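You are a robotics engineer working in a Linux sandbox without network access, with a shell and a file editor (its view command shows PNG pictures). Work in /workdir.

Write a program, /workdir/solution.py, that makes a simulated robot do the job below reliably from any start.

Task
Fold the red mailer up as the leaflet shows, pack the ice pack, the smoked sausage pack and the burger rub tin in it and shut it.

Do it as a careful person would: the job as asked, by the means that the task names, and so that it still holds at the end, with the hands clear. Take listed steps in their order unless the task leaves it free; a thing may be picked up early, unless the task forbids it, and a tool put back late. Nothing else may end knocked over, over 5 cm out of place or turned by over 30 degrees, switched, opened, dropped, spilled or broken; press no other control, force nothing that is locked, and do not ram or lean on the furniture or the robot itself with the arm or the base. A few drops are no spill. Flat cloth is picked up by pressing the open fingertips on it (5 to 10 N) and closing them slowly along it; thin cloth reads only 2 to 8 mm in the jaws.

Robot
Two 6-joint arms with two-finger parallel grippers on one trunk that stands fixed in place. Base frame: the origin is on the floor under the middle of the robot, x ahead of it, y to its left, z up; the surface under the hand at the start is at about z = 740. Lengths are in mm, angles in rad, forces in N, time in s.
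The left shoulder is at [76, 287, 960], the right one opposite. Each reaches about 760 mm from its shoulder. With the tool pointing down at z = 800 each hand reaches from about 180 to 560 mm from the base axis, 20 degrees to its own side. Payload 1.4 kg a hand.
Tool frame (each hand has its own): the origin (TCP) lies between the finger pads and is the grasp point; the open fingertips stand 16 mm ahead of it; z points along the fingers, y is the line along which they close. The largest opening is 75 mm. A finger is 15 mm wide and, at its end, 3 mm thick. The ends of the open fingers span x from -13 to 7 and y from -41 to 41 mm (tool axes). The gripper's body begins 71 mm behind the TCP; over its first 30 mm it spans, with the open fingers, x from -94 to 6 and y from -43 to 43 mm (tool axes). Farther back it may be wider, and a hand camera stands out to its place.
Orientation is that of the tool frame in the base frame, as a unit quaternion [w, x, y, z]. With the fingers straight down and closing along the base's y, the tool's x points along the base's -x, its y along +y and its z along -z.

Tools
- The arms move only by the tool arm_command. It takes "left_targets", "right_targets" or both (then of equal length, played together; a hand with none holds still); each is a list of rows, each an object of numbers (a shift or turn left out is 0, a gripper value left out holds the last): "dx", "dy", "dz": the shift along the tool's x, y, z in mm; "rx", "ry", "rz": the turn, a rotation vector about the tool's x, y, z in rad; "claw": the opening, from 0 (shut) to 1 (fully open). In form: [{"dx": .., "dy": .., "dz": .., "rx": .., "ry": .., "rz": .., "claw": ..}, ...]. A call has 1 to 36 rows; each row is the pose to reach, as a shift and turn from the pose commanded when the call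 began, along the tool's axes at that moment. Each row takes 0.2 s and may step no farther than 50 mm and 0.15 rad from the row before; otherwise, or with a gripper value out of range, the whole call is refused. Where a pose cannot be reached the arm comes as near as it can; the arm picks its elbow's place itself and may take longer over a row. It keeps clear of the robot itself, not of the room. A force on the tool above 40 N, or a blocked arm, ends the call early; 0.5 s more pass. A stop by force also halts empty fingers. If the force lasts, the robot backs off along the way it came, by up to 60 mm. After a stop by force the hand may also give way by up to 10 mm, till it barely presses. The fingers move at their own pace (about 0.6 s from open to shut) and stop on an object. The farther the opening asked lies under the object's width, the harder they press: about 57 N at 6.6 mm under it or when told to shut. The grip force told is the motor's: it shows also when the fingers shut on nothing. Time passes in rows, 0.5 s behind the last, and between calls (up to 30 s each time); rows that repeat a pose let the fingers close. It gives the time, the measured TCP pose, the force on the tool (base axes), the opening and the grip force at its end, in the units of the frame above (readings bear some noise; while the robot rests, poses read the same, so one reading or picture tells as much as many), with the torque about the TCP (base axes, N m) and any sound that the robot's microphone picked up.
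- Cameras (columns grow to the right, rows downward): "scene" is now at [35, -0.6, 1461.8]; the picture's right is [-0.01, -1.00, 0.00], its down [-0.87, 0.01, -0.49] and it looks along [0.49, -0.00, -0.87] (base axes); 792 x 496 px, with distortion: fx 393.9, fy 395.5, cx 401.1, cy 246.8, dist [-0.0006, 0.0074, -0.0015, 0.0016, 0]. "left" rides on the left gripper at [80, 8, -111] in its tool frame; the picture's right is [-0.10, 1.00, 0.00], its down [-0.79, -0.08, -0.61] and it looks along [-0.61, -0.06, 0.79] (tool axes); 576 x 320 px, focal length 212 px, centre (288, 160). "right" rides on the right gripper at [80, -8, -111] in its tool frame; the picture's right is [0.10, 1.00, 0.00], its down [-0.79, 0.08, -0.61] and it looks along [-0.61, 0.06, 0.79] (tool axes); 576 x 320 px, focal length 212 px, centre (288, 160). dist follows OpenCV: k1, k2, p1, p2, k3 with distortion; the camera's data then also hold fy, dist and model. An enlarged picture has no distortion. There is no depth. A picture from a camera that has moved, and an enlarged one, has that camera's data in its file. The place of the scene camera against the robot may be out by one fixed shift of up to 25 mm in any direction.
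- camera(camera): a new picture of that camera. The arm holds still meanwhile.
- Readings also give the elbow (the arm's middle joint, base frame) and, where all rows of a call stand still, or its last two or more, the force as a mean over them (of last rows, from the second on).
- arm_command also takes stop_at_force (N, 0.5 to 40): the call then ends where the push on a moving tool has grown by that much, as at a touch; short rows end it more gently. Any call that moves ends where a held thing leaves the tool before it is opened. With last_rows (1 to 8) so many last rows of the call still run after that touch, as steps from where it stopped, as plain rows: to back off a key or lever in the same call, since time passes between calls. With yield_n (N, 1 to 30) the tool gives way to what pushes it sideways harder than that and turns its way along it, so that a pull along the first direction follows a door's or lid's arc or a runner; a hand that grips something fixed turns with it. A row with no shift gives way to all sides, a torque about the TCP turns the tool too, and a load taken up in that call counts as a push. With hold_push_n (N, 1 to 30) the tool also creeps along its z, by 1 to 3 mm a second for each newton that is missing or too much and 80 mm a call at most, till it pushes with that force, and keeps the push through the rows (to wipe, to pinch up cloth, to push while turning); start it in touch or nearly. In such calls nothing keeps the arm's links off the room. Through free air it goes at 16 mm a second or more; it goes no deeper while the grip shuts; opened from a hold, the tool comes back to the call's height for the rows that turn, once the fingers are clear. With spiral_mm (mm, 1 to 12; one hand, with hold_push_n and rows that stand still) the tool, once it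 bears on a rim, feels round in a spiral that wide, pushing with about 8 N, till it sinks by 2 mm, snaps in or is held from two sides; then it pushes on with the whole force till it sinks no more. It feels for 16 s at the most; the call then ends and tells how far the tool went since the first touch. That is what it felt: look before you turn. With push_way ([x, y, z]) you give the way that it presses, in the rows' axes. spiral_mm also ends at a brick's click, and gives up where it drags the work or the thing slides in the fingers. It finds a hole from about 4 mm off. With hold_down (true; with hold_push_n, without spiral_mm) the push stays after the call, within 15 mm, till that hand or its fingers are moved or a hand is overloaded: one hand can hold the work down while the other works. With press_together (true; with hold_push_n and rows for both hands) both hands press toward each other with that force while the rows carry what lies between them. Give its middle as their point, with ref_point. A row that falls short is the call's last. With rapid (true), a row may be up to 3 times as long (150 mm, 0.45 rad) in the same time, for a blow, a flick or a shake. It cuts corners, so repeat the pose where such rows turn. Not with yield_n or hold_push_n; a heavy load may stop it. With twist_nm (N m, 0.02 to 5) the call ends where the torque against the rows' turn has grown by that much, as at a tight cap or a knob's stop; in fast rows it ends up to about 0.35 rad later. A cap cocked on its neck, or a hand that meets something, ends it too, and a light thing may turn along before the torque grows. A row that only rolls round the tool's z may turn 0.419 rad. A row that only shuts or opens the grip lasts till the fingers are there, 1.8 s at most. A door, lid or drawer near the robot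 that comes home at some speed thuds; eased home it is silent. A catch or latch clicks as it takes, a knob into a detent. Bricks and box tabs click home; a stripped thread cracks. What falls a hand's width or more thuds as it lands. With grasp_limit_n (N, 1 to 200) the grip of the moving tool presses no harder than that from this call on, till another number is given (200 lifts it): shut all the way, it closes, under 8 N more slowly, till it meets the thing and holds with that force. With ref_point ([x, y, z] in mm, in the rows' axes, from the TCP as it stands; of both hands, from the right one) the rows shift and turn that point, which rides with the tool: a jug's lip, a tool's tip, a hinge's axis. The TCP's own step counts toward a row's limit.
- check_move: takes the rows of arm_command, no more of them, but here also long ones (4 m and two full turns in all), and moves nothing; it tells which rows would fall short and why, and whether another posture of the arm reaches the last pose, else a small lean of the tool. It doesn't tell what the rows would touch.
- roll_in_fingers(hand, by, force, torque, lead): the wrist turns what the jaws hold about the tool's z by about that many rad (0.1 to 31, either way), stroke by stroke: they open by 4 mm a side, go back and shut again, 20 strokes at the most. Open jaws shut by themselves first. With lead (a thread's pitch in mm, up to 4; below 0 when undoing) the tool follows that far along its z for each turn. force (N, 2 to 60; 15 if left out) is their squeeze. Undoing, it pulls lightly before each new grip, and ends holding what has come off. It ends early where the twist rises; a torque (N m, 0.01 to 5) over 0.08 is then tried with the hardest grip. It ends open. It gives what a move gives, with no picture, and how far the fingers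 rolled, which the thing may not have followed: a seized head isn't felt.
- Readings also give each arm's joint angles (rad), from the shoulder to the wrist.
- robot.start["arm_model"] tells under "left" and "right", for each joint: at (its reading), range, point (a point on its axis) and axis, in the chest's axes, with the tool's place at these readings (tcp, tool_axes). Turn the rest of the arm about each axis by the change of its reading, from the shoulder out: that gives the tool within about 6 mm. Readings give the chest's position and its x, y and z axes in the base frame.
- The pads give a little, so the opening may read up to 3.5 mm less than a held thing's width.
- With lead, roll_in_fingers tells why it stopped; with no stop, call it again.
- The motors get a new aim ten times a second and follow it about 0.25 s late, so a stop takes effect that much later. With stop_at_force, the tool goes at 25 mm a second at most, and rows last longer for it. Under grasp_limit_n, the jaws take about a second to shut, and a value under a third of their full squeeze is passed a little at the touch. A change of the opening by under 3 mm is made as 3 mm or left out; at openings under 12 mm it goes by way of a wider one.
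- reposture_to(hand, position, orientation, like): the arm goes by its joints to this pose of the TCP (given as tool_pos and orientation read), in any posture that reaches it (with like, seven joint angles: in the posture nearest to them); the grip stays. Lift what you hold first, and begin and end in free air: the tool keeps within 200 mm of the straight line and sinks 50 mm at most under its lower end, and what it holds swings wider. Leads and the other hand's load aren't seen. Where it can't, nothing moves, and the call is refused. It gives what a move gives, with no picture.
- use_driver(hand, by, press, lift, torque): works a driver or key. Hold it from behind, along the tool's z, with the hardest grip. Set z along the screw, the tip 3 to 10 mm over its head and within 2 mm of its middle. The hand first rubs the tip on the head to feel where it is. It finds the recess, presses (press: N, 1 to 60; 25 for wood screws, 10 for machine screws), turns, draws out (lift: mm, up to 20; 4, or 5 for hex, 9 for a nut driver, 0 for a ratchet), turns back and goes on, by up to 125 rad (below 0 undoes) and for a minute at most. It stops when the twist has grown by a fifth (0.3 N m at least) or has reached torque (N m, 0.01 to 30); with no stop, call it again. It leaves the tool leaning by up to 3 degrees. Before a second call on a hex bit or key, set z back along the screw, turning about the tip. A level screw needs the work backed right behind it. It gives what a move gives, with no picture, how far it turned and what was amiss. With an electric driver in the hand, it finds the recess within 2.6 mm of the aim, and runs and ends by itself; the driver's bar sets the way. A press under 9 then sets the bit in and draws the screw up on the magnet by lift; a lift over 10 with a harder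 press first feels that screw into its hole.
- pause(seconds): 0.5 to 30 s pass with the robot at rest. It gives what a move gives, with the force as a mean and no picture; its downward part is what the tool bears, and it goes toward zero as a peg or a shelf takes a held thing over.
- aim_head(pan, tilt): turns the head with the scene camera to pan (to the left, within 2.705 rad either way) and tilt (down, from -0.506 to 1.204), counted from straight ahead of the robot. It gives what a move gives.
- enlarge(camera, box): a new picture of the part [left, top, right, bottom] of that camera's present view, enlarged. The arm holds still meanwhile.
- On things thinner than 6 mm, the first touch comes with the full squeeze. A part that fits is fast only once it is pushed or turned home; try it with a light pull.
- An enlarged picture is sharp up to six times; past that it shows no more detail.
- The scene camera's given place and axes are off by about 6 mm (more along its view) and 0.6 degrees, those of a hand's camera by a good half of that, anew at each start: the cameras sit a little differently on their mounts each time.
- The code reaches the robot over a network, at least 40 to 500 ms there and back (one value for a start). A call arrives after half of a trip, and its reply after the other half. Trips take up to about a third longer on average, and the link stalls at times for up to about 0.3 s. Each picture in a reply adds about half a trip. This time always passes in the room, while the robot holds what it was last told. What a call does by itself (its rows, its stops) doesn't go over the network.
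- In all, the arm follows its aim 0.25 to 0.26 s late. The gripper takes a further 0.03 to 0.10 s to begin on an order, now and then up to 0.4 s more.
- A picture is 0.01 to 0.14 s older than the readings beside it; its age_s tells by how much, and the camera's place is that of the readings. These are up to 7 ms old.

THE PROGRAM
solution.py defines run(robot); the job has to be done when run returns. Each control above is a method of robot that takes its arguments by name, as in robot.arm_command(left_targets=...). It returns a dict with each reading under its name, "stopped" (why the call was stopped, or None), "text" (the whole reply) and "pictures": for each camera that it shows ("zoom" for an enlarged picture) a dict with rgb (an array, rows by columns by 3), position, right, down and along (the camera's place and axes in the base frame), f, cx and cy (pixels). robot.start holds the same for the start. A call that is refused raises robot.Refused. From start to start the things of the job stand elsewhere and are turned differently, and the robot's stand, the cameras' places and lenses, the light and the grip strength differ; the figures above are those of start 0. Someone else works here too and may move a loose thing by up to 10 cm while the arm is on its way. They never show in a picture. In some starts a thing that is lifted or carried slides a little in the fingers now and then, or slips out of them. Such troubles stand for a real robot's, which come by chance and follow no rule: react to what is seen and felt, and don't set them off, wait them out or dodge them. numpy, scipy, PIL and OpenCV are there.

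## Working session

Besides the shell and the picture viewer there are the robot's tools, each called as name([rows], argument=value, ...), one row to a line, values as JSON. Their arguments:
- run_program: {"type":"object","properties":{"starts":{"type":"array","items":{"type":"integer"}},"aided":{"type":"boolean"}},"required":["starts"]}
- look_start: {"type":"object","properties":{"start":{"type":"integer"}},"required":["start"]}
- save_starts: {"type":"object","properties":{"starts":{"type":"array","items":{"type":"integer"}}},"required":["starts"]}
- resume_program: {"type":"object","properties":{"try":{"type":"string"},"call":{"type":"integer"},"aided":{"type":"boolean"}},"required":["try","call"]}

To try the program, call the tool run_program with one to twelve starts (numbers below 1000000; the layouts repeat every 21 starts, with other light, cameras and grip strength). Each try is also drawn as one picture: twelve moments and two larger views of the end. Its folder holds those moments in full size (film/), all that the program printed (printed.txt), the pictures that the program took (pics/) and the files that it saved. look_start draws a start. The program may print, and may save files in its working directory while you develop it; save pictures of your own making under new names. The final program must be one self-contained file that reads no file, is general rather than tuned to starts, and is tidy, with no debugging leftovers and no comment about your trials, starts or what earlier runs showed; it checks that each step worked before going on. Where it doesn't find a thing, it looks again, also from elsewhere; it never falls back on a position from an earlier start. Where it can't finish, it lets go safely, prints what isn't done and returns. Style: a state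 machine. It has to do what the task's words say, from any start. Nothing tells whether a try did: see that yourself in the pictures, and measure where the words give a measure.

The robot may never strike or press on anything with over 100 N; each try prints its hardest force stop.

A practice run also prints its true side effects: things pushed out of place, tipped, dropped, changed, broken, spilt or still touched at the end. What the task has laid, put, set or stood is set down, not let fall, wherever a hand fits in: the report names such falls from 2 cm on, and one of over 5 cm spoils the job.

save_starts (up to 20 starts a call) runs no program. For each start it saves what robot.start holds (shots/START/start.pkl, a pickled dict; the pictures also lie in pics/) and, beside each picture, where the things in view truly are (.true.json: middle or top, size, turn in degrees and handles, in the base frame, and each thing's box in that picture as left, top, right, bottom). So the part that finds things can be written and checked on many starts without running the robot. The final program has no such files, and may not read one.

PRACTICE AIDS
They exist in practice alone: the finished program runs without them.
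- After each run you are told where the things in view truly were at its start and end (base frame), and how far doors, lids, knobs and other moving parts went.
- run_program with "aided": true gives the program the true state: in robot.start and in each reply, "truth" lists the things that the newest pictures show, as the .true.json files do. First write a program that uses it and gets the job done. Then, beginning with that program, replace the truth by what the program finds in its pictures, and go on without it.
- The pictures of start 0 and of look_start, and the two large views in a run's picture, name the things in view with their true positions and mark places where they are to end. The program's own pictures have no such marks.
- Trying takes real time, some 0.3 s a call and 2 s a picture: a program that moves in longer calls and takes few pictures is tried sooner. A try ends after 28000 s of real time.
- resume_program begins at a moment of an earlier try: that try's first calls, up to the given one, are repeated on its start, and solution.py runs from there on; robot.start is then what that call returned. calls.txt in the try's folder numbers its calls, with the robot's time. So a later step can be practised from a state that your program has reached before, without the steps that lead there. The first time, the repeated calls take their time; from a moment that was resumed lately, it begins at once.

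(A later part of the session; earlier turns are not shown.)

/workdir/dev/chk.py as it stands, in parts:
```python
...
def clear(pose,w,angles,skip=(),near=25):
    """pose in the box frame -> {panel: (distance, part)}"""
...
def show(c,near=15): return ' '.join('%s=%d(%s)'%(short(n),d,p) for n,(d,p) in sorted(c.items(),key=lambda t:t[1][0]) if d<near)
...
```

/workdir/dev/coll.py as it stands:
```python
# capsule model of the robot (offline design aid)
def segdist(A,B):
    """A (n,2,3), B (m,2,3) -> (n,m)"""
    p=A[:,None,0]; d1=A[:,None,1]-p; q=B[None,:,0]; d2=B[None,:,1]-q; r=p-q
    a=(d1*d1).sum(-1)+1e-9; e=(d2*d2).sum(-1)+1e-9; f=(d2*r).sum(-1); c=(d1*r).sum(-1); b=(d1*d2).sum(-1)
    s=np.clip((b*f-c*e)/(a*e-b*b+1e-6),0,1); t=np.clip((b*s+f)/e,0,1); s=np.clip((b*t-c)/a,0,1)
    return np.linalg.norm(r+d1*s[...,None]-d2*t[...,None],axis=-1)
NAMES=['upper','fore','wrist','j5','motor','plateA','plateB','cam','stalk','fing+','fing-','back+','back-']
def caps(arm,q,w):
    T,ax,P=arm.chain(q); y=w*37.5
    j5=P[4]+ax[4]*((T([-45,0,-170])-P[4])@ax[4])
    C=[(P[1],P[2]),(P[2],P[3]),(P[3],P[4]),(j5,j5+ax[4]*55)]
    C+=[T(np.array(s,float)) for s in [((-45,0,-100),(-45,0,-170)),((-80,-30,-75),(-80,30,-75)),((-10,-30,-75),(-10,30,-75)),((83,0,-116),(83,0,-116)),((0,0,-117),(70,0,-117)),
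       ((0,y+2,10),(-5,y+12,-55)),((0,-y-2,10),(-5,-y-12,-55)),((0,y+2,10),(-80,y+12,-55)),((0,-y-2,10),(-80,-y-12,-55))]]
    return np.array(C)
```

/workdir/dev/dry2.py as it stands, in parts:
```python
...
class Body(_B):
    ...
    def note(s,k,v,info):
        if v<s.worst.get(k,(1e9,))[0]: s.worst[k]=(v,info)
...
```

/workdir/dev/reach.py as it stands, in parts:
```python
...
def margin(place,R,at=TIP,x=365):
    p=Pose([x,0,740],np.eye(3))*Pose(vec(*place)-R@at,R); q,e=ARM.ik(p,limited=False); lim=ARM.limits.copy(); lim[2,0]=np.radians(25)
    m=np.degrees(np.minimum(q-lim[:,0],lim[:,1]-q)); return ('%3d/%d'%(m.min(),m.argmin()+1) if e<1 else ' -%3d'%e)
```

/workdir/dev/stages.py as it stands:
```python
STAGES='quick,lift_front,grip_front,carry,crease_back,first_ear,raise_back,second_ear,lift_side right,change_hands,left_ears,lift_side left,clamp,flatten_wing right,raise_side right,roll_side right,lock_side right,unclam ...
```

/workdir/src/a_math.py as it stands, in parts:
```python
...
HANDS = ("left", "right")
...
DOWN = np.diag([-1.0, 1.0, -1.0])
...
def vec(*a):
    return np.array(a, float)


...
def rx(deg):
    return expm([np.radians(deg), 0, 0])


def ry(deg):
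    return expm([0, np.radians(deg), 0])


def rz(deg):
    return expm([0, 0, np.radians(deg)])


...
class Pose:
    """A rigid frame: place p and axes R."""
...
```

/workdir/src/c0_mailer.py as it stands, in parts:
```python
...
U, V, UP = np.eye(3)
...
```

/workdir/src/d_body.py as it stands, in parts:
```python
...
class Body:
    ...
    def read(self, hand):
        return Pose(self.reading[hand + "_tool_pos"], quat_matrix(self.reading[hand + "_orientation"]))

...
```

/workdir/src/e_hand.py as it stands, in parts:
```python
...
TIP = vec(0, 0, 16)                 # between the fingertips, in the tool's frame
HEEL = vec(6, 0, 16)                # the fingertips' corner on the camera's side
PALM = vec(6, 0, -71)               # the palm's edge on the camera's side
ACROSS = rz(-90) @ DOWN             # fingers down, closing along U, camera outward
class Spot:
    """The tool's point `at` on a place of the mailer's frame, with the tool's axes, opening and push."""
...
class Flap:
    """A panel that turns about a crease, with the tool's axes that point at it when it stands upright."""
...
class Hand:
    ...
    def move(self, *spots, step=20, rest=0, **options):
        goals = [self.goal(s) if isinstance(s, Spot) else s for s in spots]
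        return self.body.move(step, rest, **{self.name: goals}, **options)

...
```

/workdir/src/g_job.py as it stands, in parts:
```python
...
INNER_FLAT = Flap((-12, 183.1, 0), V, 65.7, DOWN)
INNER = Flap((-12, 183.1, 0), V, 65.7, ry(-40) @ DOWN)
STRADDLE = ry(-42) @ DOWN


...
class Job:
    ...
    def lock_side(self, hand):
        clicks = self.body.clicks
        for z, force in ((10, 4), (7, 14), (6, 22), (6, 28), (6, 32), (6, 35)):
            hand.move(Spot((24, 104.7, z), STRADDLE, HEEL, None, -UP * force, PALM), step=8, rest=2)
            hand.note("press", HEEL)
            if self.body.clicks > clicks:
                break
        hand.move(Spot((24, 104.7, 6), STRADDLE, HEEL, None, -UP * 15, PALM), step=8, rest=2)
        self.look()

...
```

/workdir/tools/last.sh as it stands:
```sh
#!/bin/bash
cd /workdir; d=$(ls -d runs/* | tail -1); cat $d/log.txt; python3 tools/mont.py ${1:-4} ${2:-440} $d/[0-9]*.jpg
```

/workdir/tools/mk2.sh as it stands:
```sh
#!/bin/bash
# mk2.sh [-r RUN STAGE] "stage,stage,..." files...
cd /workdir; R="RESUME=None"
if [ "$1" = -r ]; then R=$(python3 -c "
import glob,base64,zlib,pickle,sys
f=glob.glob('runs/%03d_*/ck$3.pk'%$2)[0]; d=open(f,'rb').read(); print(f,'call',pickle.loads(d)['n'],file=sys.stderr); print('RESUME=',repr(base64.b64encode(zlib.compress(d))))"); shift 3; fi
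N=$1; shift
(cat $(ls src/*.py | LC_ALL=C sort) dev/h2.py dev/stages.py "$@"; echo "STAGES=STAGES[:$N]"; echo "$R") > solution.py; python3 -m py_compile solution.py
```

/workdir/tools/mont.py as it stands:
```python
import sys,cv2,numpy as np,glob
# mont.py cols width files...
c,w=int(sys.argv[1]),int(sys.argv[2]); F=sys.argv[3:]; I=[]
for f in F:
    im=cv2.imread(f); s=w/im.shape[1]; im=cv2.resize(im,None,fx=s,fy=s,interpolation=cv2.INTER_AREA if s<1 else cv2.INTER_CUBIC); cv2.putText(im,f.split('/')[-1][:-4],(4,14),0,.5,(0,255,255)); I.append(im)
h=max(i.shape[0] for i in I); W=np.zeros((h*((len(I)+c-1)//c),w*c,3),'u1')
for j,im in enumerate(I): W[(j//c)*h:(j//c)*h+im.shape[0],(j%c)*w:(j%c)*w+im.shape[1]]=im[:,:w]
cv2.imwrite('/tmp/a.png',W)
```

```bash
cd /workdir && grep -n -A26 "ck 14 " runs/045*/log.txt | cut -c1-150; python3 tools/mont.py 3 600 runs/045*/{2[89],3[0-4]}*.jpg; ls runs/045*/*.jpg | tr '\n' ' '
```

```text
63:== raise_side ck 14 call 291 t 362.8
64-295 r roll at 15,115,103 err -0,15,-3 F -2,5,1 w75/0 | front=88 RFear=87 RBear=88 Router=65 Rtop=4 Rinner=60 Rwing=97 @375,19,742,0 t1
65-297 r roll at 19,110,98 err 4,32,1 F -2,9,6 w74/0 | Rinner=65 Rwing=113 @378,21,741,1 t0
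66-299 r roll at 19,99,82 err 4,31,-2 F -1,5,5 w75/0 | Router=63 Rtop=10 Rinner=90 Rwing=160
67-301 r roll at 16,73,69 err 1,7,0 F -0,1,4 w75/0 | Rinner=107 Rwing=132
68-303 r roll at 17,74,68 err 2,5,13 F -6,2,13 w75/0 | RFear=94 RBear=93 Router=65 Rwing=130
69-305 r roll at 19,73,67 err 4,-2,21 F -7,1,15 w75/0 | RFear=99 RBear=98 Rwing=127
70-307 r squeeze at 35,91,54 err 13,-11,20 F -3,2,4 w50/2 | RFear=89 RBear=89 Router=81 Rtop=8 Rinner=114 Rwing=138 @380,22,741,2 t0
71-309 r squeeze at 34,92,46 err 12,-11,18 F -0,-0,3 w35/0 | Router=87 Rinner=127 Rwing=140
72-311 r squeeze at 35,94,44 err 13,-11,18 F -0,-1,4 w26/1 | Router=90 Rinner=137 Rwing=135
73-313 r squeeze at 35,95,44 err 13,-9,18 F -2,0,5 w20/11 | Rtop=14 Rinner=140 Rwing=132
74-315 r squeeze at 34,97,44 err 12,-8,18 F -2,0,6 w16/15 | Rtop=27 Rinner=134 Rwing=129
75-317 r squeeze at 34,98,43 err 12,-6,17 F -2,2,5 w13/20 | Rtop=37 Rinner=130 Rwing=127
76-== roll_side ck 15 call 317 t 390.9
77-319 r press at 34,99,42 err 9,-6,25 F -6,3,14 w12/14 | Rtop=42 Rinner=128
78-321 r press at 36,99,41 err 11,-6,29 F -8,5,16 w11/10 | Rtop=48 Rinner=125
79-323 r press at 39,99,34 err 14,-6,26 F -6,3,14 w11/7 | Rtop=53 Rinner=123
80-325 r press at 40,99,22 err 15,-5,16 F -2,1,10 w10/5 | Rtop=57 Rinner=121 Rwing=130
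81-  STOP 327 stopped in row 4 (right hand): the held thing left the tool; the commanded pose is now the measured one
82-327 r press at 44,98,22 err 0,0,0 F 0,-0,-0 w10/3 | Rtop=61 Rinner=119 @384,24,743,2 t1
83-329 r press at 33,99,13 err 8,-5,8 F 4,-1,22 w10/4 | Rtop=63 Rinner=116 @381,23,742,2 t0
84-332 look 
85-== lock_side ck 16 call 332 t 405.6
86-  TEXT 334 ['heard: click, click']
87-341 look back=88 lid=-7 LFear=87 LBear=83 Rtop=80 Rinner=100 Rwing=134 @380,22,747,1 t2
88-== unclamp ck 17 call 341 t 413.9
89-353 l jam at 39,198,55 err 43,-26,43 F -2,-0,-1 w27/0 | Rwing=132 @377,21,745,2 t2
runs/045_start5/093_scene.jpg runs/045_start5/104_scene.jpg runs/045_start5/115_scene.jpg runs/045_start5/128_scene.jpg runs/045_start5/133_scene.jpg runs/045_start5/144_scene.jpg runs/045_start5/163_scene.jpg runs/045_start5/180_scene.jpg runs/045_start5/201_scene.jpg runs/045_start5/224_scene.jpg runs/045_start5/239_scene.jpg runs/045_start5/254_scene.jpg runs/045_start5/291_scene.jpg runs/045_start5/332_scene.jpg runs/045_start5/341_scene.jpg runs/045_start5/374_scene.jpg runs/045_start5/415_scene.jpg 
```

View /workdir/runs/047_start5/257_scene.jpg

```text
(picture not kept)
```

```bash
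cd /workdir && python3 - <<'E'
import re
p='src/g_job.py'; s=open(p).read()
s=s.replace('''        for z, force in ((10, 4), (7, 14), (6, 22), (6, 28), (6, 32), (6, 35)):
            hand.move(Spot((24, 104.7, z), STRADDLE, HEEL, None, -UP * force, PALM), step=8, rest=2)
            hand.note("press", HEEL)
            if self.body.clicks > clicks:
                break
        hand.move(Spot((24, 104.7, 6), STRADDLE, HEEL, None, -UP * 15, PALM), step=8, rest=2)
''','''        for force in (4, 14, 22, 26, 30, 33, 36):
            hand.move(Spot((-32, 104.7, 73), PRESSING, PALM, None, -UP * force), step=8, rest=3)
            hand.note("press", HEEL)
            hand.note("press", PALM)
            if self.body.clicks > clicks:
                break
        hand.move(Spot((-32, 104.7, 71), PRESSING, PALM, None, -UP * 15), step=8, rest=2)
''')
s=s.replace('STRADDLE = ry(-42) @ DOWN','STRADDLE = ry(-42) @ DOWN\nPRESSING = ry(-48) @ DOWN')
s=s.replace('INNER = Flap((-12, 183.1, 0), V, 65.7, ry(-40) @ DOWN)','INNER = Flap((-12, 183.1, 0), V, 65.7, ry(-30) @ DOWN)')
open(p,'w').write(s)
E
WATCH=wing,lid,back python3 dev/dry2.py "372 0 0,382 20 3,392 -20 -3" 14 21; tools/mk2.sh -r 47 16 21
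```

```text
box 372 0 0
   r jam joint=12(r4) body=20(rcam)
14 raise_side right 85
   r squeeze RBear=7(rfin-)
   r squeeze RBear=2(rfin-)
   r squeeze RBear=-3(rfin-)!!
   r squeeze RBear=-23(rfin-)!!
15 roll_side right 53
   r press RBear=-28(rfin-)!!
   r press RBear=-28(rfin-)!!
   r press RBear=-28(rfin-)!!
   r press RBear=-28(rfin-)!!
   r press body=20(rcam) RBear=-28(rfin-)!!
   r press body=17(rj5) RBear=-28(rfin-)!!
   r press body=12(rj5) RBear=-28(rfin-)!!
   look body=18(rj5) RBear=-29(rfin-)!!
16 lock_side right 38
   look joint=-8(l4)!!
17 unclamp left 20
18 raise_side left 79
   l squeeze LBear=7(lfin+)
   l squeeze LBear=2(lfin+)
   l squeeze LBear=-3(lfin+)!!
   l squeeze LBear=-23(lfin+)!!
19 roll_side left 53
   l press LBear=-28(lfin+)!!
   l press LBear=-28(lfin+)!!
   l press LBear=-28(lfin+)!!
   l press LBear=-28(lfin+)!!
   l press body=20(lcam) LBear=-28(lfin+)!!
   l press body=18(lcam) LBear=-28(lfin+)!!
   l press body=17(lcam) LBear=-28(lfin+)!!
   look body=19(lcam) LBear=-29(lfin+)!!
20 lock_side left 38
box 382 20 3
   r jam joint=11(r4)
14 raise_side right 86
   r squeeze RBear=7(rfin-)
   r squeeze RBear=2(rfin-)
   r squeeze RBear=-3(rfin-)!!
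   r squeeze RBear=-23(rfin-)!!
15 roll_side right 53
   r press RBear=-28(rfin-)!!
   r press RBear=-28(rfin-)!!
   r press RBear=-28(rfin-)!!
   r press RBear=-28(rfin-)!!
   r press RBear=-28(rfin-)!!
   r press RBear=-28(rfin-)!!
   r press RBear=-28(rfin-)!!
   look RBear=-29(rfin-)!!
16 lock_side right 38
   look joint=-8(l4)!!
17 unclamp left 19
   l jam body=21(lcam)
18 raise_side left 79
   l squeeze LBear=7(lfin+)
   l squeeze LBear=2(lfin+)
   l squeeze LBear=-3(lfin+)!!
   l squeeze LBear=-23(lfin+)!!
19 roll_side left 53
   l press LBear=-28(lfin+)!!
   l press LBear=-28(lfin+)!!
   l press LBear=-28(lfin+)!!
   l press LBear=-28(lfin+)!!
   l press body=20(lcam) LBear=-28(lfin+)!!
   l press body=17(lcam) LBear=-28(lfin+)!!
   l press body=16(lcam) LBear=-28(lfin+)!!
   look body=18(lcam) LBear=-29(lfin+)!!
20 lock_side left 38
box 392 -20 -3
   r jam joint=12(r4)
14 raise_side right 85
   r squeeze RBear=7(rfin-)
   r squeeze RBear=2(rfin-)
   r squeeze RBear=-3(rfin-)!!
   r squeeze RBear=-23(rfin-)!!
15 roll_side right 53
   r press RBear=-28(rfin-)!!
   r press RBear=-28(rfin-)!!
   r press RBear=-28(rfin-)!!
   r press RBear=-28(rfin-)!!
   r press RBear=-28(rfin-)!!
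   r press body=21(rcam) RBear=-28(rfin-)!!
   r press body=18(rcam) RBear=-28(rfin-)!!
   look RBear=-29(rfin-)!!
16 lock_side right 38
   look joint=-8(l4)!!
17 unclamp left 21
18 raise_side left 79
   l squeeze LBear=7(lfin+)
   l squeeze LBear=2(lfin+)
   l squeeze LBear=-3(lfin+)!!
   l squeeze LBear=-23(lfin+)!!
19 roll_side left 53
   l press LBear=-28(lfin+)!!
   l press LBear=-28(lfin+)!!
   l press LBear=-28(lfin+)!!
   l press LBear=-28(lfin+)!!
   l press LBear=-28(lfin+)!!
   l press LBear=-28(lfin+)!!
   l press LBear=-28(lfin+)!!
   look LBear=-29(lfin+)!!
20 lock_side left 38runs/047_start5/ck16.pk call 316
```

resume_program(try="runs/047_start5", call=316, aided=true)

```text
start 5: the program ran to its end; ended at 509 s after 98 calls; force stops 0; side effects: order box right side is still touched; order box right inner is still touched; order box left side is still touched; order box left roll is still touched; picture: runs/048_start5/film.png
truly, at the start (base frame, mm): red mailer middle [392.0, 21.0, 741.0], turned -81.0 degrees; ice pack middle [523.0, -243.0, 749.0], turned 84.0 degrees; red mailer inside top [396.0, 22.0, 743.0], turned -81.0 degrees; smoked sausage pack middle [309.0, 390.0, 749.0], turned 0.0 degrees; burger rub tin middle [394.0, -354.0, 749.0], turned -58.0 degrees; red mailer right front ear middle [317.0, -128.0, 741.0], turned to -0.0 degrees (shut 90.0, open 0.0); red mailer right wall top middle [422.0, -156.0, 741.0], turned to 0.0 degrees (shut 90.0, open 0.0); red mailer right inner wall middle [428.0, -192.0, 741.0], turned to 0.0 degrees (shut 90.0, open 0.0); red mailer right outer wall middle [416.0, -119.0, 741.0], turned to 0.0 degrees (shut 90.0, open 0.0); red mailer left front ear middle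 [272.0, 138.0, 741.0], turned to -0.0 degrees (shut 90.0, open 0.0); red mailer left outer wall middle [369.0, 162.0, 741.0], turned to 0.0 degrees (shut 90.0, open 0.0); red mailer left wall top middle [363.0, 199.0, 741.0], turned to 0.0 degrees (shut 90.0, open 0.0); red mailer right back ear middle [513.0, -96.0, 741.0], turned to 0.0 degrees (shut 90.0, open 0.0); red mailer front wall middle [293.0, 5.0, 741.0], turned to 0.0 degrees (shut 90.0, open 0.0); red mailer left inner wall middle [357.0, 235.0, 741.0], turned to 0.0 degrees (shut 90.0, open 0.0); red mailer left back ear middle [468.0, 171.0, 741.0], turned to 0.0 degrees (shut 90.0, open 0.0)
truly, at the end (base frame, mm): red mailer middle [390.0, 21.0, 741.0], turned -87.0 degrees; ice pack middle [526.0, -243.0, 749.0], turned 82.0 degrees; red mailer inside top [394.0, 21.0, 743.0], turned -87.0 degrees; smoked sausage pack middle [309.0, 390.0, 749.0], turned 0.0 degrees; burger rub tin middle [394.0, -354.0, 749.0], turned -58.0 degrees; red mailer right back ear middle [431.0, -82.0, 774.0], turned to 89.9 degrees (shut 90.0, open 0.0); red mailer left outer wall middle [384.0, 129.0, 776.0], turned to 89.7 degrees (shut 90.0, open 0.0); red mailer left inner wall middle [385.0, 122.0, 777.0], turned to 95.7 degrees (shut 90.0, open 0.0); red mailer left back ear middle [421.0, 127.0, 774.0], turned to 89.6 degrees (shut 90.0, open 0.0); red mailer right inner wall middle [395.0, -81.0, 779.0], turned to 120.3 degrees (shut 90.0, open 0.0); red mailer right outer wall middle [395.0, -87.0, 776.0], turned to 90.4 degrees (shut 90.0, open 0.0); red mailer right wall top middle [395.0, -84.0, 811.0], turned to 59.2 degrees (shut 90.0, open 0.0); red mailer left front ear middle [347.0, 124.0, 775.0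], turned to 89.6 degrees (shut 90.0, open 0.0); red mailer right front ear middle [358.0, -86.0, 775.0], turned to 89.9 degrees (shut 90.0, open 0.0); red mailer right lid wing middle [463.0, -98.0, 876.0], turned to -2.5 degrees (shut 90.0, open 0.0); red mailer back wall middle [456.0, 24.0, 776.0], turned to 90.7 degrees (shut 90.0, open 0.0)
truly, parts that move: red mailer right front ear turns from 90 (shut) to 0 (open) degrees: -0 at the start, -0 to 160.6 on the way, 89.9 at the end; red mailer right wall top turns from 90 (shut) to 0 (open) degrees: 0 at the start, -0.6 to 59.5 on the way, 59.2 at the end; red mailer right inner wall turns from 90 (shut) to 0 (open) degrees: 0 at the start, 0 to 140.6 on the way, 120.3 at the end; red mailer right outer wall turns from 90 (shut) to 0 (open) degrees: 0 at the start, 0 to 90.5 on the way, 90.4 at the end; red mailer left front ear turns from 90 (shut) to 0 (open) degrees: -0 at the start, -0 to 172 on the way, 89.6 at the end; red mailer left outer wall turns from 90 (shut) to 0 (open) degrees: 0 at the start, 0 to 90.4 on the way, 89.7 at the end; red mailer left wall top turns from 90 (shut) to 0 (open) degrees: 0 at the start, -1.3 to 84.6 on the way, 84.6 at the end; red mailer right back ear turns from 90 (shut) to 0 (open) degrees: 0 at the start, 0 to 152.3 on the way, 89.9 at the end
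```

```bash
cd /workdir && tools/last.sh 3 500
```

```text
  STOP 318 stopped in row 6 (right hand): the held thing left the tool; the commanded pose is now the measured one
320 r press at 39,104,30 err -1,0,-1 F -0,0,0 w8/56 | Rtop=56 Rinner=123 @383,19,742,4 t0
320 r press at -28,103,85 err -1,0,-1 F -0,0,0 w8/56 | 
322 r press at 37,104,26 err 4,-1,11 F -5,3,20 w8/56 | 
322 r press at -29,103,82 err 3,-1,9 F -5,3,20 w8/56 | 
324 r press at 33,106,21 err 0,2,6 F -5,1,25 w8/56 | 
324 r press at -33,105,78 err -1,1,5 F -5,1,25 w8/56 | 
326 r press at 32,107,18 err -1,2,3 F -4,3,26 w8/56 | Rtop=58
326 r press at -34,106,76 err -2,1,3 F -4,3,26 w8/56 | 
328 r press at 31,107,17 err -2,2,2 F -4,1,29 w8/56 | 
328 r press at -35,106,74 err -3,1,1 F -4,1,29 w8/56 | 
330 r press at 30,107,17 err -2,2,2 F -3,2,31 w8/56 | Rinner=121
330 r press at -35,106,74 err -3,1,1 F -3,2,31 w8/56 | 
332 r press at 30,107,16 err -3,2,2 F -4,2,36 w8/56 | 
332 r press at -36,106,73 err -4,1,0 F -4,2,36 w8/56 | 
335 look 
== lock_side ck 17 call 335 t 423.3
344 look LFear=80
== unclamp ck 18 call 344 t 431.6
354 l jam at -13,229,12 err -6,3,-1 F -1,1,-2 w27/0 | 
356 l grab at -13,205,43 err -7,2,-0 F -1,0,3 w2/28 | Ltop=10 Linner=51
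358 l bent at -12,175,50 err -5,2,-3 F -2,1,1 w2/29 | Linner=89
360 l sweep 45 lag 7.8 f 1.4 at -15,145,92 err -3,7,-4 F 2,-2,-0 w2/28 | LFear=84 Louter=37 Ltop=7 Linner=73 @386,21,744,3 t1
362 l sweep 75 lag -1.5 f 4.3 at -16,105,115 err -4,-1,2 F -3,6,1 w2/28 | LFear=88 Louter=75 Ltop=1 Linner=41
364 l sweep 88 lag -3.9 f 4.8 at -17,86,117 err -5,-4,1 F -2,6,2 w2/29 | LFear=90 Louter=90 Ltop=-1 Linner=28 @386,21,742,3 t0
366 l swung at -11,85,119 err -5,-4,1 F -0,4,1 w2/28 | 
375 look Louter=49 Ltop=1 Linner=50
== raise_side ck 19 call 375 t 467.2
379 l roll at 7,101,103 err -5,1,-3 F -0,1,0 w75/0 | LBear=90 Louter=74 Ltop=3 Linner=60
381 l roll at 4,80,90 err -8,2,-7 F -1,1,2 w75/0 | Louter=85 Ltop=5 Linner=71
383 l roll at 4,72,76 err -8,5,-8 F -0,1,2 w75/0 | Louter=89 Ltop=8 Linner=87
385 l roll at 4,73,62 err -8,7,-7 F -0,1,3 w75/0 | Ltop=10 Linner=104
387 l roll at 9,72,54 err -3,3,-1 F -1,-2,4 w75/0 | Louter=82 Linner=114
389 l roll at 14,71,52 err 2,-4,7 F -1,-2,5 w75/0 | 
391 l squeeze at 24,93,36 err 4,-10,4 F 1,-1,1 w52/1 | Louter=87 Ltop=8 Linner=126
393 l squeeze at 20,97,23 err -0,-7,1 F 2,-1,2 w40/0 | Louter=90 Ltop=10 Linner=141
395 l squeeze at 20,97,22 err -0,-7,4 F -1,-1,4 w29/5 | Ltop=18 Linner=138
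397 l squeeze at 19,102,21 err -1,-3,3 F -1,0,4 w19/7 | Ltop=37 Linner=130
399 l squeeze at 19,104,21 err -1,-1,3 F 0,0,4 w15/8 | Ltop=45 Linner=127
  STOP 401 stopped in row 4 (left hand): the held thing left the tool; the commanded pose is now the measured one
403 l squeeze at 20,104,22 err -2,-0,-1 F -0,-0,-0 w11/4 | Ltop=55 Linner=122 @388,21,742,3 t0
== roll_side ck 20 call 403 t 497.2
  STOP 405 stopped in row 5 (left hand): the held thing left the tool; the commanded pose is now the measured one
407 l press at 26,104,20 err -1,-0,-0 F 1,-1,-0 w10/1 | Ltop=59 Linner=120 @390,21,742,3 t0
407 l press at -37,104,80 err -1,-0,-0 F 1,-1,-0 w10/1 | 
409 l press at 27,107,17 err -5,2,2 F -5,-0,20 w10/0 | Ltop=77 Linner=103
409 l press at -37,106,76 err -5,1,3 F -5,-0,20 w10/0 | 
  TEXT 411 ['heard: click, click']
411 l press at 25,110,13 err -7,5,-2 F -4,0,26 w10/0 | Ltop=83 Linner=97
411 l press at -39,108,72 err -7,4,-1 F -4,0,26 w10/0 | 
414 look Ltop=85
== lock_side ck 21 call 414 t 508.2
```

```bash
cd /workdir
python3 - <<'E'
import json,glob,numpy as np
for n in range(20):
    f=glob.glob('shots/%d/**/*scene*.true.json'%n,recursive=True)[0]; d=json.load(open(f)); d=d if isinstance(d,list) else d['things']
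    T={t['name']:t for t in d}; m=T['red mailer']; out='%2d M(%d,%d,%d)'%(n,*m['centre'][:2],m['yaw']+90)
    for k in ('ice pack','smoked sausage pack','burger rub tin'):
        t=T.get(k)
        if not t: out+=' | none'; continue
        x,y=t['centre'][:2]; by=300*np.sign(y); a=np.degrees(np.arctan2(y-by,x-60))
        out+=' | %4d,%4d,%4d r%d off%3d'%(x,y,t['yaw'],np.hypot(x-60,y-by),(t['yaw']-a+90)%180-90)
    print(out,[k for k in T if 'mailer' not in k and k not in('ice pack','smoked sausage pack','burger rub tin')])
E
cat dev/chk.py dev/reach.py
```

```text
 0 M(389,79,14) |  465,-324,-169 r405 off 14 |  499, 406, -25 r451 off-38 |  360,-222, 131 r309 off-63 []
 1 M(455,-21,-52) |  525,-356, 113 r468 off-60 |  434, 336,-175 r375 off  0 |  376,-396, -42 r330 off-25 []
 2 M(369,-1,0) |  520,-239,  18 r464 off 10 |  484, 511, -82 r473 off 71 |  242,-207, -26 r204 off-53 []
 3 M(285,-121,17) |  461,-546,  50 r470 off 81 |  372, 247, 142 r316 off-28 |  575,-335, 138 r516 off-38 []
 4 M(381,6,21) |  626,-225, 151 r570 off-36 |  299, 380, 117 r252 off-81 |  391,-455,-142 r365 off 63 []
 5 M(392,21,9) |  523,-243,  84 r466 off 76 |  309, 390,   0 r264 off-19 |  394,-354, -58 r338 off-48 []
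 6 M(393,57,-3) |  406,-319, 164 r346 off-12 |  303, 396,  46 r261 off 24 |  539,-229,  97 r484 off 88 []
 7 M(395,51,4) |  435,-265, 174 r376 off-11 |  345, 481, 136 r337 off-76 |  295,-374, 124 r246 off-38 []
 8 M(308,8,8) |  498,-438, 142 r459 off-20 |  370, 338, 155 r312 off-31 |  463,-264,-174 r404 off  0 []
 9 M(401,-52,12) |  543,-312,  66 r483 off 67 |  549, 313,   5 r489 off  3 |  308,-454, 105 r291 off-43 []
10 M(329,-82,1) |  650,-300, 130 r590 off-50 |  461, 356, 138 r404 off-49 |  326,-415, -67 r289 off-43 []
11 M(384,-2,12) |  530,-354,-103 r473 off 83 |  536, 336, -41 r477 off-45 |  406,-364, 103 r351 off-66 []
12 M(326,10,-4) |  519,-287,  68 r459 off 66 |  313, 383, 164 r266 off-34 |  344,-421, 120 r308 off-36 []
13 M(410,-80,8) |  637,-331, -68 r577 off-64 |  450, 380, -35 r398 off-46 |  344,-413, -50 r305 off-28 []
14 M(314,-102,-5) |  457,-376,  85 r404 off-84 |  297, 343,  31 r240 off 20 |  332,-420, 142 r297 off-14 []
15 M(414,20,25) |  499,-280, 100 r439 off-82 |  534, 371, 101 r479 off-87 |  370,-284, -78 r310 off-80 []
16 M(414,54,-3) |  555,-271,  11 r495 off  7 |  272, 424,-116 r245 off 33 |  403,-375, 122 r351 off-45 []
17 M(350,-140,-18) |  585,-406,  16 r535 off 27 |  311, 207,-109 r267 off-88 |  420,-456,-143 r392 off 60 []
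18 M(384,-9,-83) |  459,-394,  22 r409 off 35 |  357, 254, -47 r300 off-38 |  296,-414, 127 r262 off-27 []
19 M(401,78,2) |  600,-135,-133 r564 off 30 |  529, 506, -21 r512 off-44 |  353,-263,-138 r295 off 34 []
# clearance of the hand against the folded blank (box frame)
def _hand_cloud(w):
    P=[];N=[]
    def add(n,p): P.append(p); N.extend([n]*len(p))
    g=lambda *a: np.stack(np.meshgrid(*a,indexing='ij'),-1).reshape(-1,len(a))
    for sy,nm in((1,'+'),(-1,'-')):
        for z in np.arange(16,-61,-3.):
            x0=np.interp(-z,[-16,35,50,60],[-6,-55,-95,-95]); th=np.interp(-z,[-16,12,55],[3,7,24]); xs=np.r_[np.arange(x0,6,3.),6]
            add(('tip' if z>8 else 'fin')+nm,np.array([(x_,sy*(w/2+t),z) for x_ in xs for t in (0,th/2,th)]))
    add('plate',g(np.linspace(-95,6,20),np.linspace(-43,43,17),[-60,-67,-74,-81,-88]))
    a=np.linspace(0,6.28,24)
    add('motor',np.array([(-45+32*np.cos(t),32*np.sin(t),z) for t in a for z in np.arange(-88,-235,-7.)]))
    add('cam',g(np.linspace(68,98,5),np.linspace(-22,22,6),np.linspace(-131,-101,5))); add('cam',g(np.linspace(-10,70,12),[-10,10],[-124,-110]))
    return np.vstack(P),np.array(N)
_HC={}
def clear(pose,w,angles,skip=(),near=25):
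    """pose in the box frame -> {panel: (distance, part)}"""
    k=round(w)
    if k not in _HC: _HC[k]=_hand_cloud(k)
    P,N=_HC[k]; W=pose(P); out={}
    i=W[:,2].argmin(); out['table']=(W[i,2],N[i])
    for n,pn in PANELS.items():
        if n in skip: continue
        pp=panel_pose(n,angles)
        if abs(pp.R[2,2]-1)<1e-3 and pp.p[2]<1: continue
        L=pp.inv()(W); m=np.abs(L[:,2]-1.4)<near+2
        if not m.any(): continue
        L=L[m]; A=pn.outline[:,:2]; B=np.roll(A,-1,0); d=B-A; r=L[:,None,:2]-A
        t=np.clip((r*d).sum(2)/((d*d).sum(1)+1e-9),0,1); e=np.linalg.norm(r-t[...,None]*d,axis=2).min(1)
        cross=((A[:,1]>L[:,None,1])!=(B[:,1]>L[:,None,1]))&(L[:,None,0]<A[:,0]+(L[:,None,1]-A[:,1])*d[:,0]/(d[:,1]+1e-12)); ins=cross.sum(1)%2==1
        h=np.abs(L[:,2]-1.4); D=np.where(ins,h,np.hypot(e,h))-1.4
        D=np.where(ins&(h<2.6)&(np.char.find(N[m],'tip')<0),-e,D)
        i=D.argmin()
        if D[i]<near: out[n]=(D[i],N[m][i])
    return out
def short(n): return ''.join(w[0].upper() for w in n.split()[:-1])+n.split()[-1]
def show(c,near=15): return ' '.join('%s=%d(%s)'%(short(n),d,p) for n,(d,p) in sorted(c.items(),key=lambda t:t[1][0]) if d<near)
def arm_cloud(arm,q):
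    C=caps(arm,q,0)[1:4]; return np.vstack([a+(b-a)*np.linspace(0,1,12)[:,None] for a,b in C]),np.repeat([45,45,40],12)
def arm_clear(arm,q,box,angles,names=('lid','tuck','left wing','right wing')):
    P,R=arm_cloud(arm,q); W=box.inv()(P); out=1e9
    for n in names:
        L=panel_pose(n,angles).inv()(W); A=PANELS[n].outline[:,:2]; d=np.roll(A,-1,0)-A; r=L[:,None,:2]-A
        t=np.clip((r*d).sum(2)/((d*d).sum(1)+1e-9),0,1); e=np.linalg.norm(r-t[...,None]*d,axis=2).min(1)
        ins=np.array([cv2.pointPolygonTest(A.astype('f4'),(float(a),float(b)),False)>0 for a,b in L[:,:2]])
        out=min(out,(np.hypot(np.where(ins,0,e),L[:,2])-R).min())
    return out
import sys,pickle,glob,os
W='/workdir/'
for f in sorted(glob.glob(W+'src/*.py'))+[W+'dev/coll.py',W+'dev/chk.py']: exec(compile(open(f).read(),f[9:],'exec'))
np.set_printoptions(precision=0,suppress=True,linewidth=200)
START=pickle.load(open(W+'shots/5/start.pkl','rb')); ARM=Arm('left',START)
def margin(place,R,at=TIP,x=365):
    p=Pose([x,0,740],np.eye(3))*Pose(vec(*place)-R@at,R); q,e=ARM.ik(p,limited=False); lim=ARM.limits.copy(); lim[2,0]=np.radians(25)
    m=np.degrees(np.minimum(q-lim[:,0],lim[:,1]-q)); return ('%3d/%d'%(m.min(),m.argmin()+1) if e<1 else ' -%3d'%e)
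```

```bash
cd /workdir && cat > /tmp/r1.py <<'E'
exec(open('/workdir/dev/reach.py').read())
B=np.array([[0,1,0],[0,0,-1],[1,0,0.]]); B=np.array([UP,-U*1.,-V]).T; print(np.linalg.det(B))
if np.linalg.det(B)<0: B[:,1]*=-1
for x in (380,395):
  for l0,l1,az in ((0,0,0),(25,25,0),(25,-15,0),(25,0,0),(15,-20,0)):
    print('x',x,'lean',l0,l1)
    for t in (0,30,60,90,120,140,165):
        lean=l0+(l1-l0)*t/165
        R=ry(-t)@rx(lean)@B; p=vec(66.5,0,199)+ry(-t)@vec(0,74,45)
        A=dict(front=90,back=90,tuck=t); 
        for h in HANDS: A.update({h+' outer':90,h+' top':85,h+' inner':95,h+' front ear':90,h+' back ear':90})
        c=clear(Pose(p-R@TIP,R),3,A)
        print('  ',t,R[:,2]*100,margin(p,R,TIP,x),show({k:v for k,v in c.items() if k!='tuck'},12))
E
python3 /tmp/r1.py
```

```text
1.0
x 380 lean 0 0
   0 [   0. -100.    0.] -44/4 Lwing=-18(fin+) lid=10(fin+)
   30 [   0. -100.    0.] -32/6 Lwing=-19(fin+) lid=10(fin-)
   60 [   0. -100.    0.]  -2/6 Lwing=-6(fin+) lid=10(fin-)
   90 [   0. -100.    0.]   4/5 Lwing=-5(plate) lid=10(fin+)
   120 [   0. -100.    0.]   4/5 Lwing=-6(fin+) lid=6(fin+)
   140 [   0. -100.    0.]   4/5 Lwing=-15(fin+) lid=2(fin+)
   165 [   0. -100.    0.]   4/5 Lwing=-26(fin+) lid=-14(fin+)
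x 380 lean 25 25
   0 [  0. -91. -42.]  13/6 
   30 [ 21. -91. -37.]  15/6 
   60 [ 37. -91. -21.]  20/6 
   90 [ 42. -91.  -0.]   0/4 Lwing=6(fin+)
   120 [ 37. -91.  21.] -34/4 Lwing=1(fin+)
   140 [ 27. -91.  32.] -50/4 Lwing=-8(fin+)
   165 [ 11. -91.  41.] -64/4 Lwing=-27(fin+) lid=-1(fin+) table=4(cam)
x 380 lean 25 -15
   0 [  0. -91. -42.]  13/6 
   30 [ 15. -95. -26.]  13/6 Lwing=5(fin+)
   60 [ 16. -98.  -9.]  14/5 Lwing=-2(fin+)
   90 [   6. -100.   -0.]   7/5 Lwing=-3(plate)
   120 [  -6. -100.   -4.]   1/5 Lwing=-7(plate) lid=3(fin+)
   140 [-10. -99. -12.]   5/5 Lwing=-15(fin+) lid=-4(fin+)
   165 [ -7. -97. -25.]  13/5 Lwing=-22(fin+) lid=-18(fin+)
x 380 lean 25 0
   0 [  0. -91. -42.]  13/6 
   30 [ 17. -94. -30.]  14/6 Lwing=10(fin+)
   60 [ 24. -96. -14.]  19/6 Lwing=0(fin+)
   90 [ 20. -98.  -0.]   7/4 Lwing=0(fin+)
   120 [ 10. -99.   6.] -11/4 Lwing=-4(fin+) lid=10(fin+)
   140 [   4. -100.    5.] -12/4 Lwing=-14(fin+) lid=4(fin+)
   165 [   0. -100.    0.]   4/5 Lwing=-26(fin+) lid=-14(fin+)
x 380 lean 15 -20
   0 [  0. -97. -26.]   6/6 Lwing=3(fin-)
   30 [  8. -99. -13.]   3/6 Lwing=-3(fin+)
   60 [   3. -100.   -2.]   5/6 Lwing=-5(fin+)
   90 [  -7. -100.    0.]   0/5 Lwing=-8(plate) lid=7(fin+)
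   120 [-16. -98.  -9.]   3/5 Lwing=-9(plate) lid=0(fin+)
   140 [-16. -97. -19.]   9/5 Lwing=-15(fin+) lid=-7(fin+)
   165 [ -9. -94. -33.]  17/5 Lwing=-20(fin+) lid=-20(fin+)
x 395 lean 0 0
   0 [   0. -100.    0.] -103/4 Lwing=-18(fin+) lid=10(fin+)
   30 [   0. -100.    0.] -32/6 Lwing=-19(fin+) lid=10(fin-)
   60 [   0. -100.    0.]  -2/6 Lwing=-6(fin+) lid=10(fin-)
   90 [   0. -100.    0.]   4/5 Lwing=-5(plate) lid=10(fin+)
   120 [   0. -100.    0.]   4/5 Lwing=-6(fin+) lid=6(fin+)
   140 [   0. -100.    0.]   4/5 Lwing=-15(fin+) lid=2(fin+)
   165 [   0. -100.    0.]   4/5 Lwing=-26(fin+) lid=-14(fin+)
x 395 lean 25 25
   0 [  0. -91. -42.]  14/6 
   30 [ 21. -91. -37.]  15/6 
   60 [ 37. -91. -21.]  21/6 
   90 [ 42. -91.  -0.]   2/4 Lwing=6(fin+)
   120 [ 37. -91.  21.] -31/4 Lwing=1(fin+)
   140 [ 27. -91.  32.] -47/4 Lwing=-8(fin+)
   165 [ 11. -91.  41.] -61/4 Lwing=-27(fin+) lid=-1(fin+) table=4(cam)
x 395 lean 25 -15
   0 [  0. -91. -42.]  14/6 
   30 [ 15. -95. -26.]  13/6 Lwing=5(fin+)
   60 [ 16. -98.  -9.]  13/5 Lwing=-2(fin+)
   90 [   6. -100.   -0.]   7/5 Lwing=-3(plate)
   120 [  -6. -100.   -4.]   1/5 Lwing=-7(plate) lid=3(fin+)
   140 [-10. -99. -12.]   4/5 Lwing=-15(fin+) lid=-4(fin+)
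   165 [ -7. -97. -25.]  13/5 Lwing=-22(fin+) lid=-18(fin+)
x 395 lean 25 0
   0 [  0. -91. -42.]  14/6 
   30 [ 17. -94. -30.]  14/6 Lwing=10(fin+)
   60 [ 24. -96. -14.]  19/5 Lwing=0(fin+)
   90 [ 20. -98.  -0.]   9/4 Lwing=0(fin+)
   120 [ 10. -99.   6.]  -8/4 Lwing=-4(fin+) lid=10(fin+)
   140 [   4. -100.    5.]  -9/4 Lwing=-14(fin+) lid=4(fin+)
   165 [   0. -100.    0.]   4/5 Lwing=-26(fin+) lid=-14(fin+)
x 395 lean 15 -20
   0 [  0. -97. -26.]   7/6 Lwing=3(fin-)
   30 [  8. -99. -13.]   4/6 Lwing=-3(fin+)
   60 [   3. -100.   -2.]   5/6 Lwing=-5(fin+)
   90 [  -7. -100.    0.]   0/5 Lwing=-8(plate) lid=7(fin+)
   120 [-16. -98.  -9.]   3/5 Lwing=-9(plate) lid=0(fin+)
   140 [-16. -97. -19.]   9/5 Lwing=-15(fin+) lid=-7(fin+)
   165 [ -9. -94. -33.]  17/5 Lwing=-20(fin+) lid=-20(fin+)
```

```bash
cd /workdir && cat > /tmp/r1.py <<'E'
exec(open('/workdir/dev/reach.py').read())
def AA(**k):
    A=dict(front=90,back=90,**k)
    for h in HANDS: A.update({h+' outer':90,h+' top':85,h+' inner':95,h+' front ear':90,h+' back ear':90})
    return A
for x in (375,395):
  for lam in (35,50,60,70,80):
    out=[]
    for t in (0,20,45,70,85,100,115):
        R=ry(-t)@rx(-lam)@ACROSS; p=vec(66.5,0,199)+ry(-t)@vec(0,68,42)
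        c=clear(Pose(p-R@TIP,R),3,AA(tuck=t)); c.pop('tuck',0)
        out.append(margin(p,R,TIP,x)+' '+show(c,6))
    print(x,lam,'|'.join(out))
print('push')
for x in (375,395):
  for tilt,a0,a1 in ((60,20,60),(50,30,60),(70,30,60)):
    out=[]
    for t in (45,70,95,120,145,165):
        R=rz(a0+(a1-a0)*(t-45)/120)@rx(-tilt)@DOWN; p=vec(66.5,0,199)+ry(-t)@vec(5,65,45)
        c=clear(Pose(p-R@TIP,R),0,AA(tuck=t))
        out.append(margin(p,R,TIP,x)+' '+show(c,6))
    print(x,tilt,a0,a1,'|'.join(out))
print('wing')
for x in (375,395):
  for tilt,a0,a1 in ((62,5,60),(70,5,60),(55,10,65)):
    out=[]
    for w in (0,30,60,90,125,160):
        R=rz(a0+(a1-a0)*w/160)@rx(-tilt)@DOWN; p=vec(66.5,97.5,112)+rz(w)@vec(4,36,0)
        A=AA(tuck=96); A['left wing']=w
        c=clear(Pose(p-R@HEEL,R),0,A)
        out.append(margin(p,R,HEEL,x)+' '+show(c,6))
    print(x,tilt,a0,a1,'|'.join(out))
E
python3 /tmp/r1.py
```

```text
375 35  19/4 | 49/4 | 43/3 | 19/3 |  0/4 |-36/4 |-56/4 
375 50  31/4 | 48/5 | 37/3 | 16/3 | -2/4 |-35/4 |-53/4 
375 60  30/5 | 36/5 | 35/3 | 16/3 | -2/4 |-31/4 |-49/4 
375 70  20/5 | 25/5 | 30/5 | 19/3 | -1/4 |-25/4 |-41/4 
375 80  11/5 | 14/5 | 17/5 | 20/5 |  0/4 |-17/4 |-30/4 
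395 35  15/4 | 48/4 | 46/3 | 22/3 |  2/4 |-32/4 |-52/4 
395 50  28/4 | 47/5 | 41/3 | 19/3 |  0/4 |-31/4 |-49/4 
395 60  30/5 | 36/5 | 39/3 | 20/3 |  0/4 |-27/4 |-44/4 
395 70  20/5 | 24/5 | 29/5 | 23/3 |  1/4 |-21/4 |-37/4 
395 80  11/5 | 13/5 | 17/5 | 19/5 |  3/4 |-13/4 |-26/4 
push
375 60 20 60  40/5 tuck=-10(fin+)| 45/3 tuck=-6(fin+)| 36/3 tuck=0(tip+)| 30/3 tuck=0(tip+)| 27/3 tuck=0(tip+)| 27/3 tuck=0(tip-)
375 50 30 60  55/5 tuck=-8(fin+)| 50/3 tuck=0(tip+)| 42/3 tuck=0(tip+)| 38/3 tuck=0(tip+)| 34/6 tuck=0(tip+)| 30/6 tuck=0(tip-)
375 70 30 60  39/3 tuck=-13(fin+)| 31/3 tuck=-10(fin+)| 24/3 tuck=0(tip+)| 20/3 tuck=0(tip+)| 19/3 tuck=0(tip+)| 20/3 tuck=0(tip-)
395 60 20 60  40/5 tuck=-10(fin+)| 47/5 tuck=-6(fin+)| 40/3 tuck=0(tip+)| 34/3 tuck=0(tip+)| 31/3 tuck=0(tip+)| 31/6 tuck=0(tip-)
395 50 30 60  55/5 tuck=-8(fin+)| 53/6 tuck=0(tip+)| 46/3 tuck=0(tip+)| 41/6 tuck=0(tip+)| 35/6 tuck=0(tip+)| 31/6 tuck=0(tip-)
395 70 30 60  43/5 tuck=-13(fin+)| 35/3 tuck=-10(fin+)| 28/3 tuck=0(tip+)| 25/3 tuck=0(tip+)| 24/3 tuck=0(tip+)| 25/3 tuck=0(tip-)
wing
375 62 5 60  26/5 Lwing=-4(fin-)| 29/5 Lwing=2(tip-)| 36/5 Lwing=1(tip-)| 30/3 Lwing=1(tip-)| 24/3 Lwing=1(tip-)| 24/3 Lwing=0(tip-)
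375 70 5 60  18/5 Lwing=-3(fin-)| 22/5 Lwing=2(tip-)| 30/5 Lwing=2(tip-)| 27/3 Lwing=1(tip-)| 17/4 Lwing=1(tip-)| 14/4 Lwing=0(tip-)
375 55 10 65  34/5 Lwing=-10(fin-)| 38/5 Lwing=2(tip-)| 41/3 Lwing=1(tip-)| 31/3 Lwing=1(tip-)| 26/3 Lwing=0(tip-)| 26/6 tuck=0(plate) Lwing=0(tip-)
395 62 5 60  26/5 Lwing=-4(fin-)| 29/5 Lwing=2(tip-)| 36/5 Lwing=1(tip-)| 35/3 Lwing=1(tip-)| 29/3 Lwing=1(tip-)| 28/3 Lwing=0(tip-)
395 70 5 60  18/5 Lwing=-3(fin-)| 22/5 Lwing=2(tip-)| 30/5 Lwing=2(tip-)| 32/3 Lwing=1(tip-)| 20/4 Lwing=1(tip-)| 17/4 Lwing=0(tip-)
395 55 10 65  34/5 Lwing=-10(fin-)| 38/5 Lwing=2(tip-)| 45/5 Lwing=1(tip-)| 36/3 Lwing=1(tip-)| 31/3 Lwing=0(tip-)| 27/6 tuck=0(plate) Lwing=0(tip-)
```

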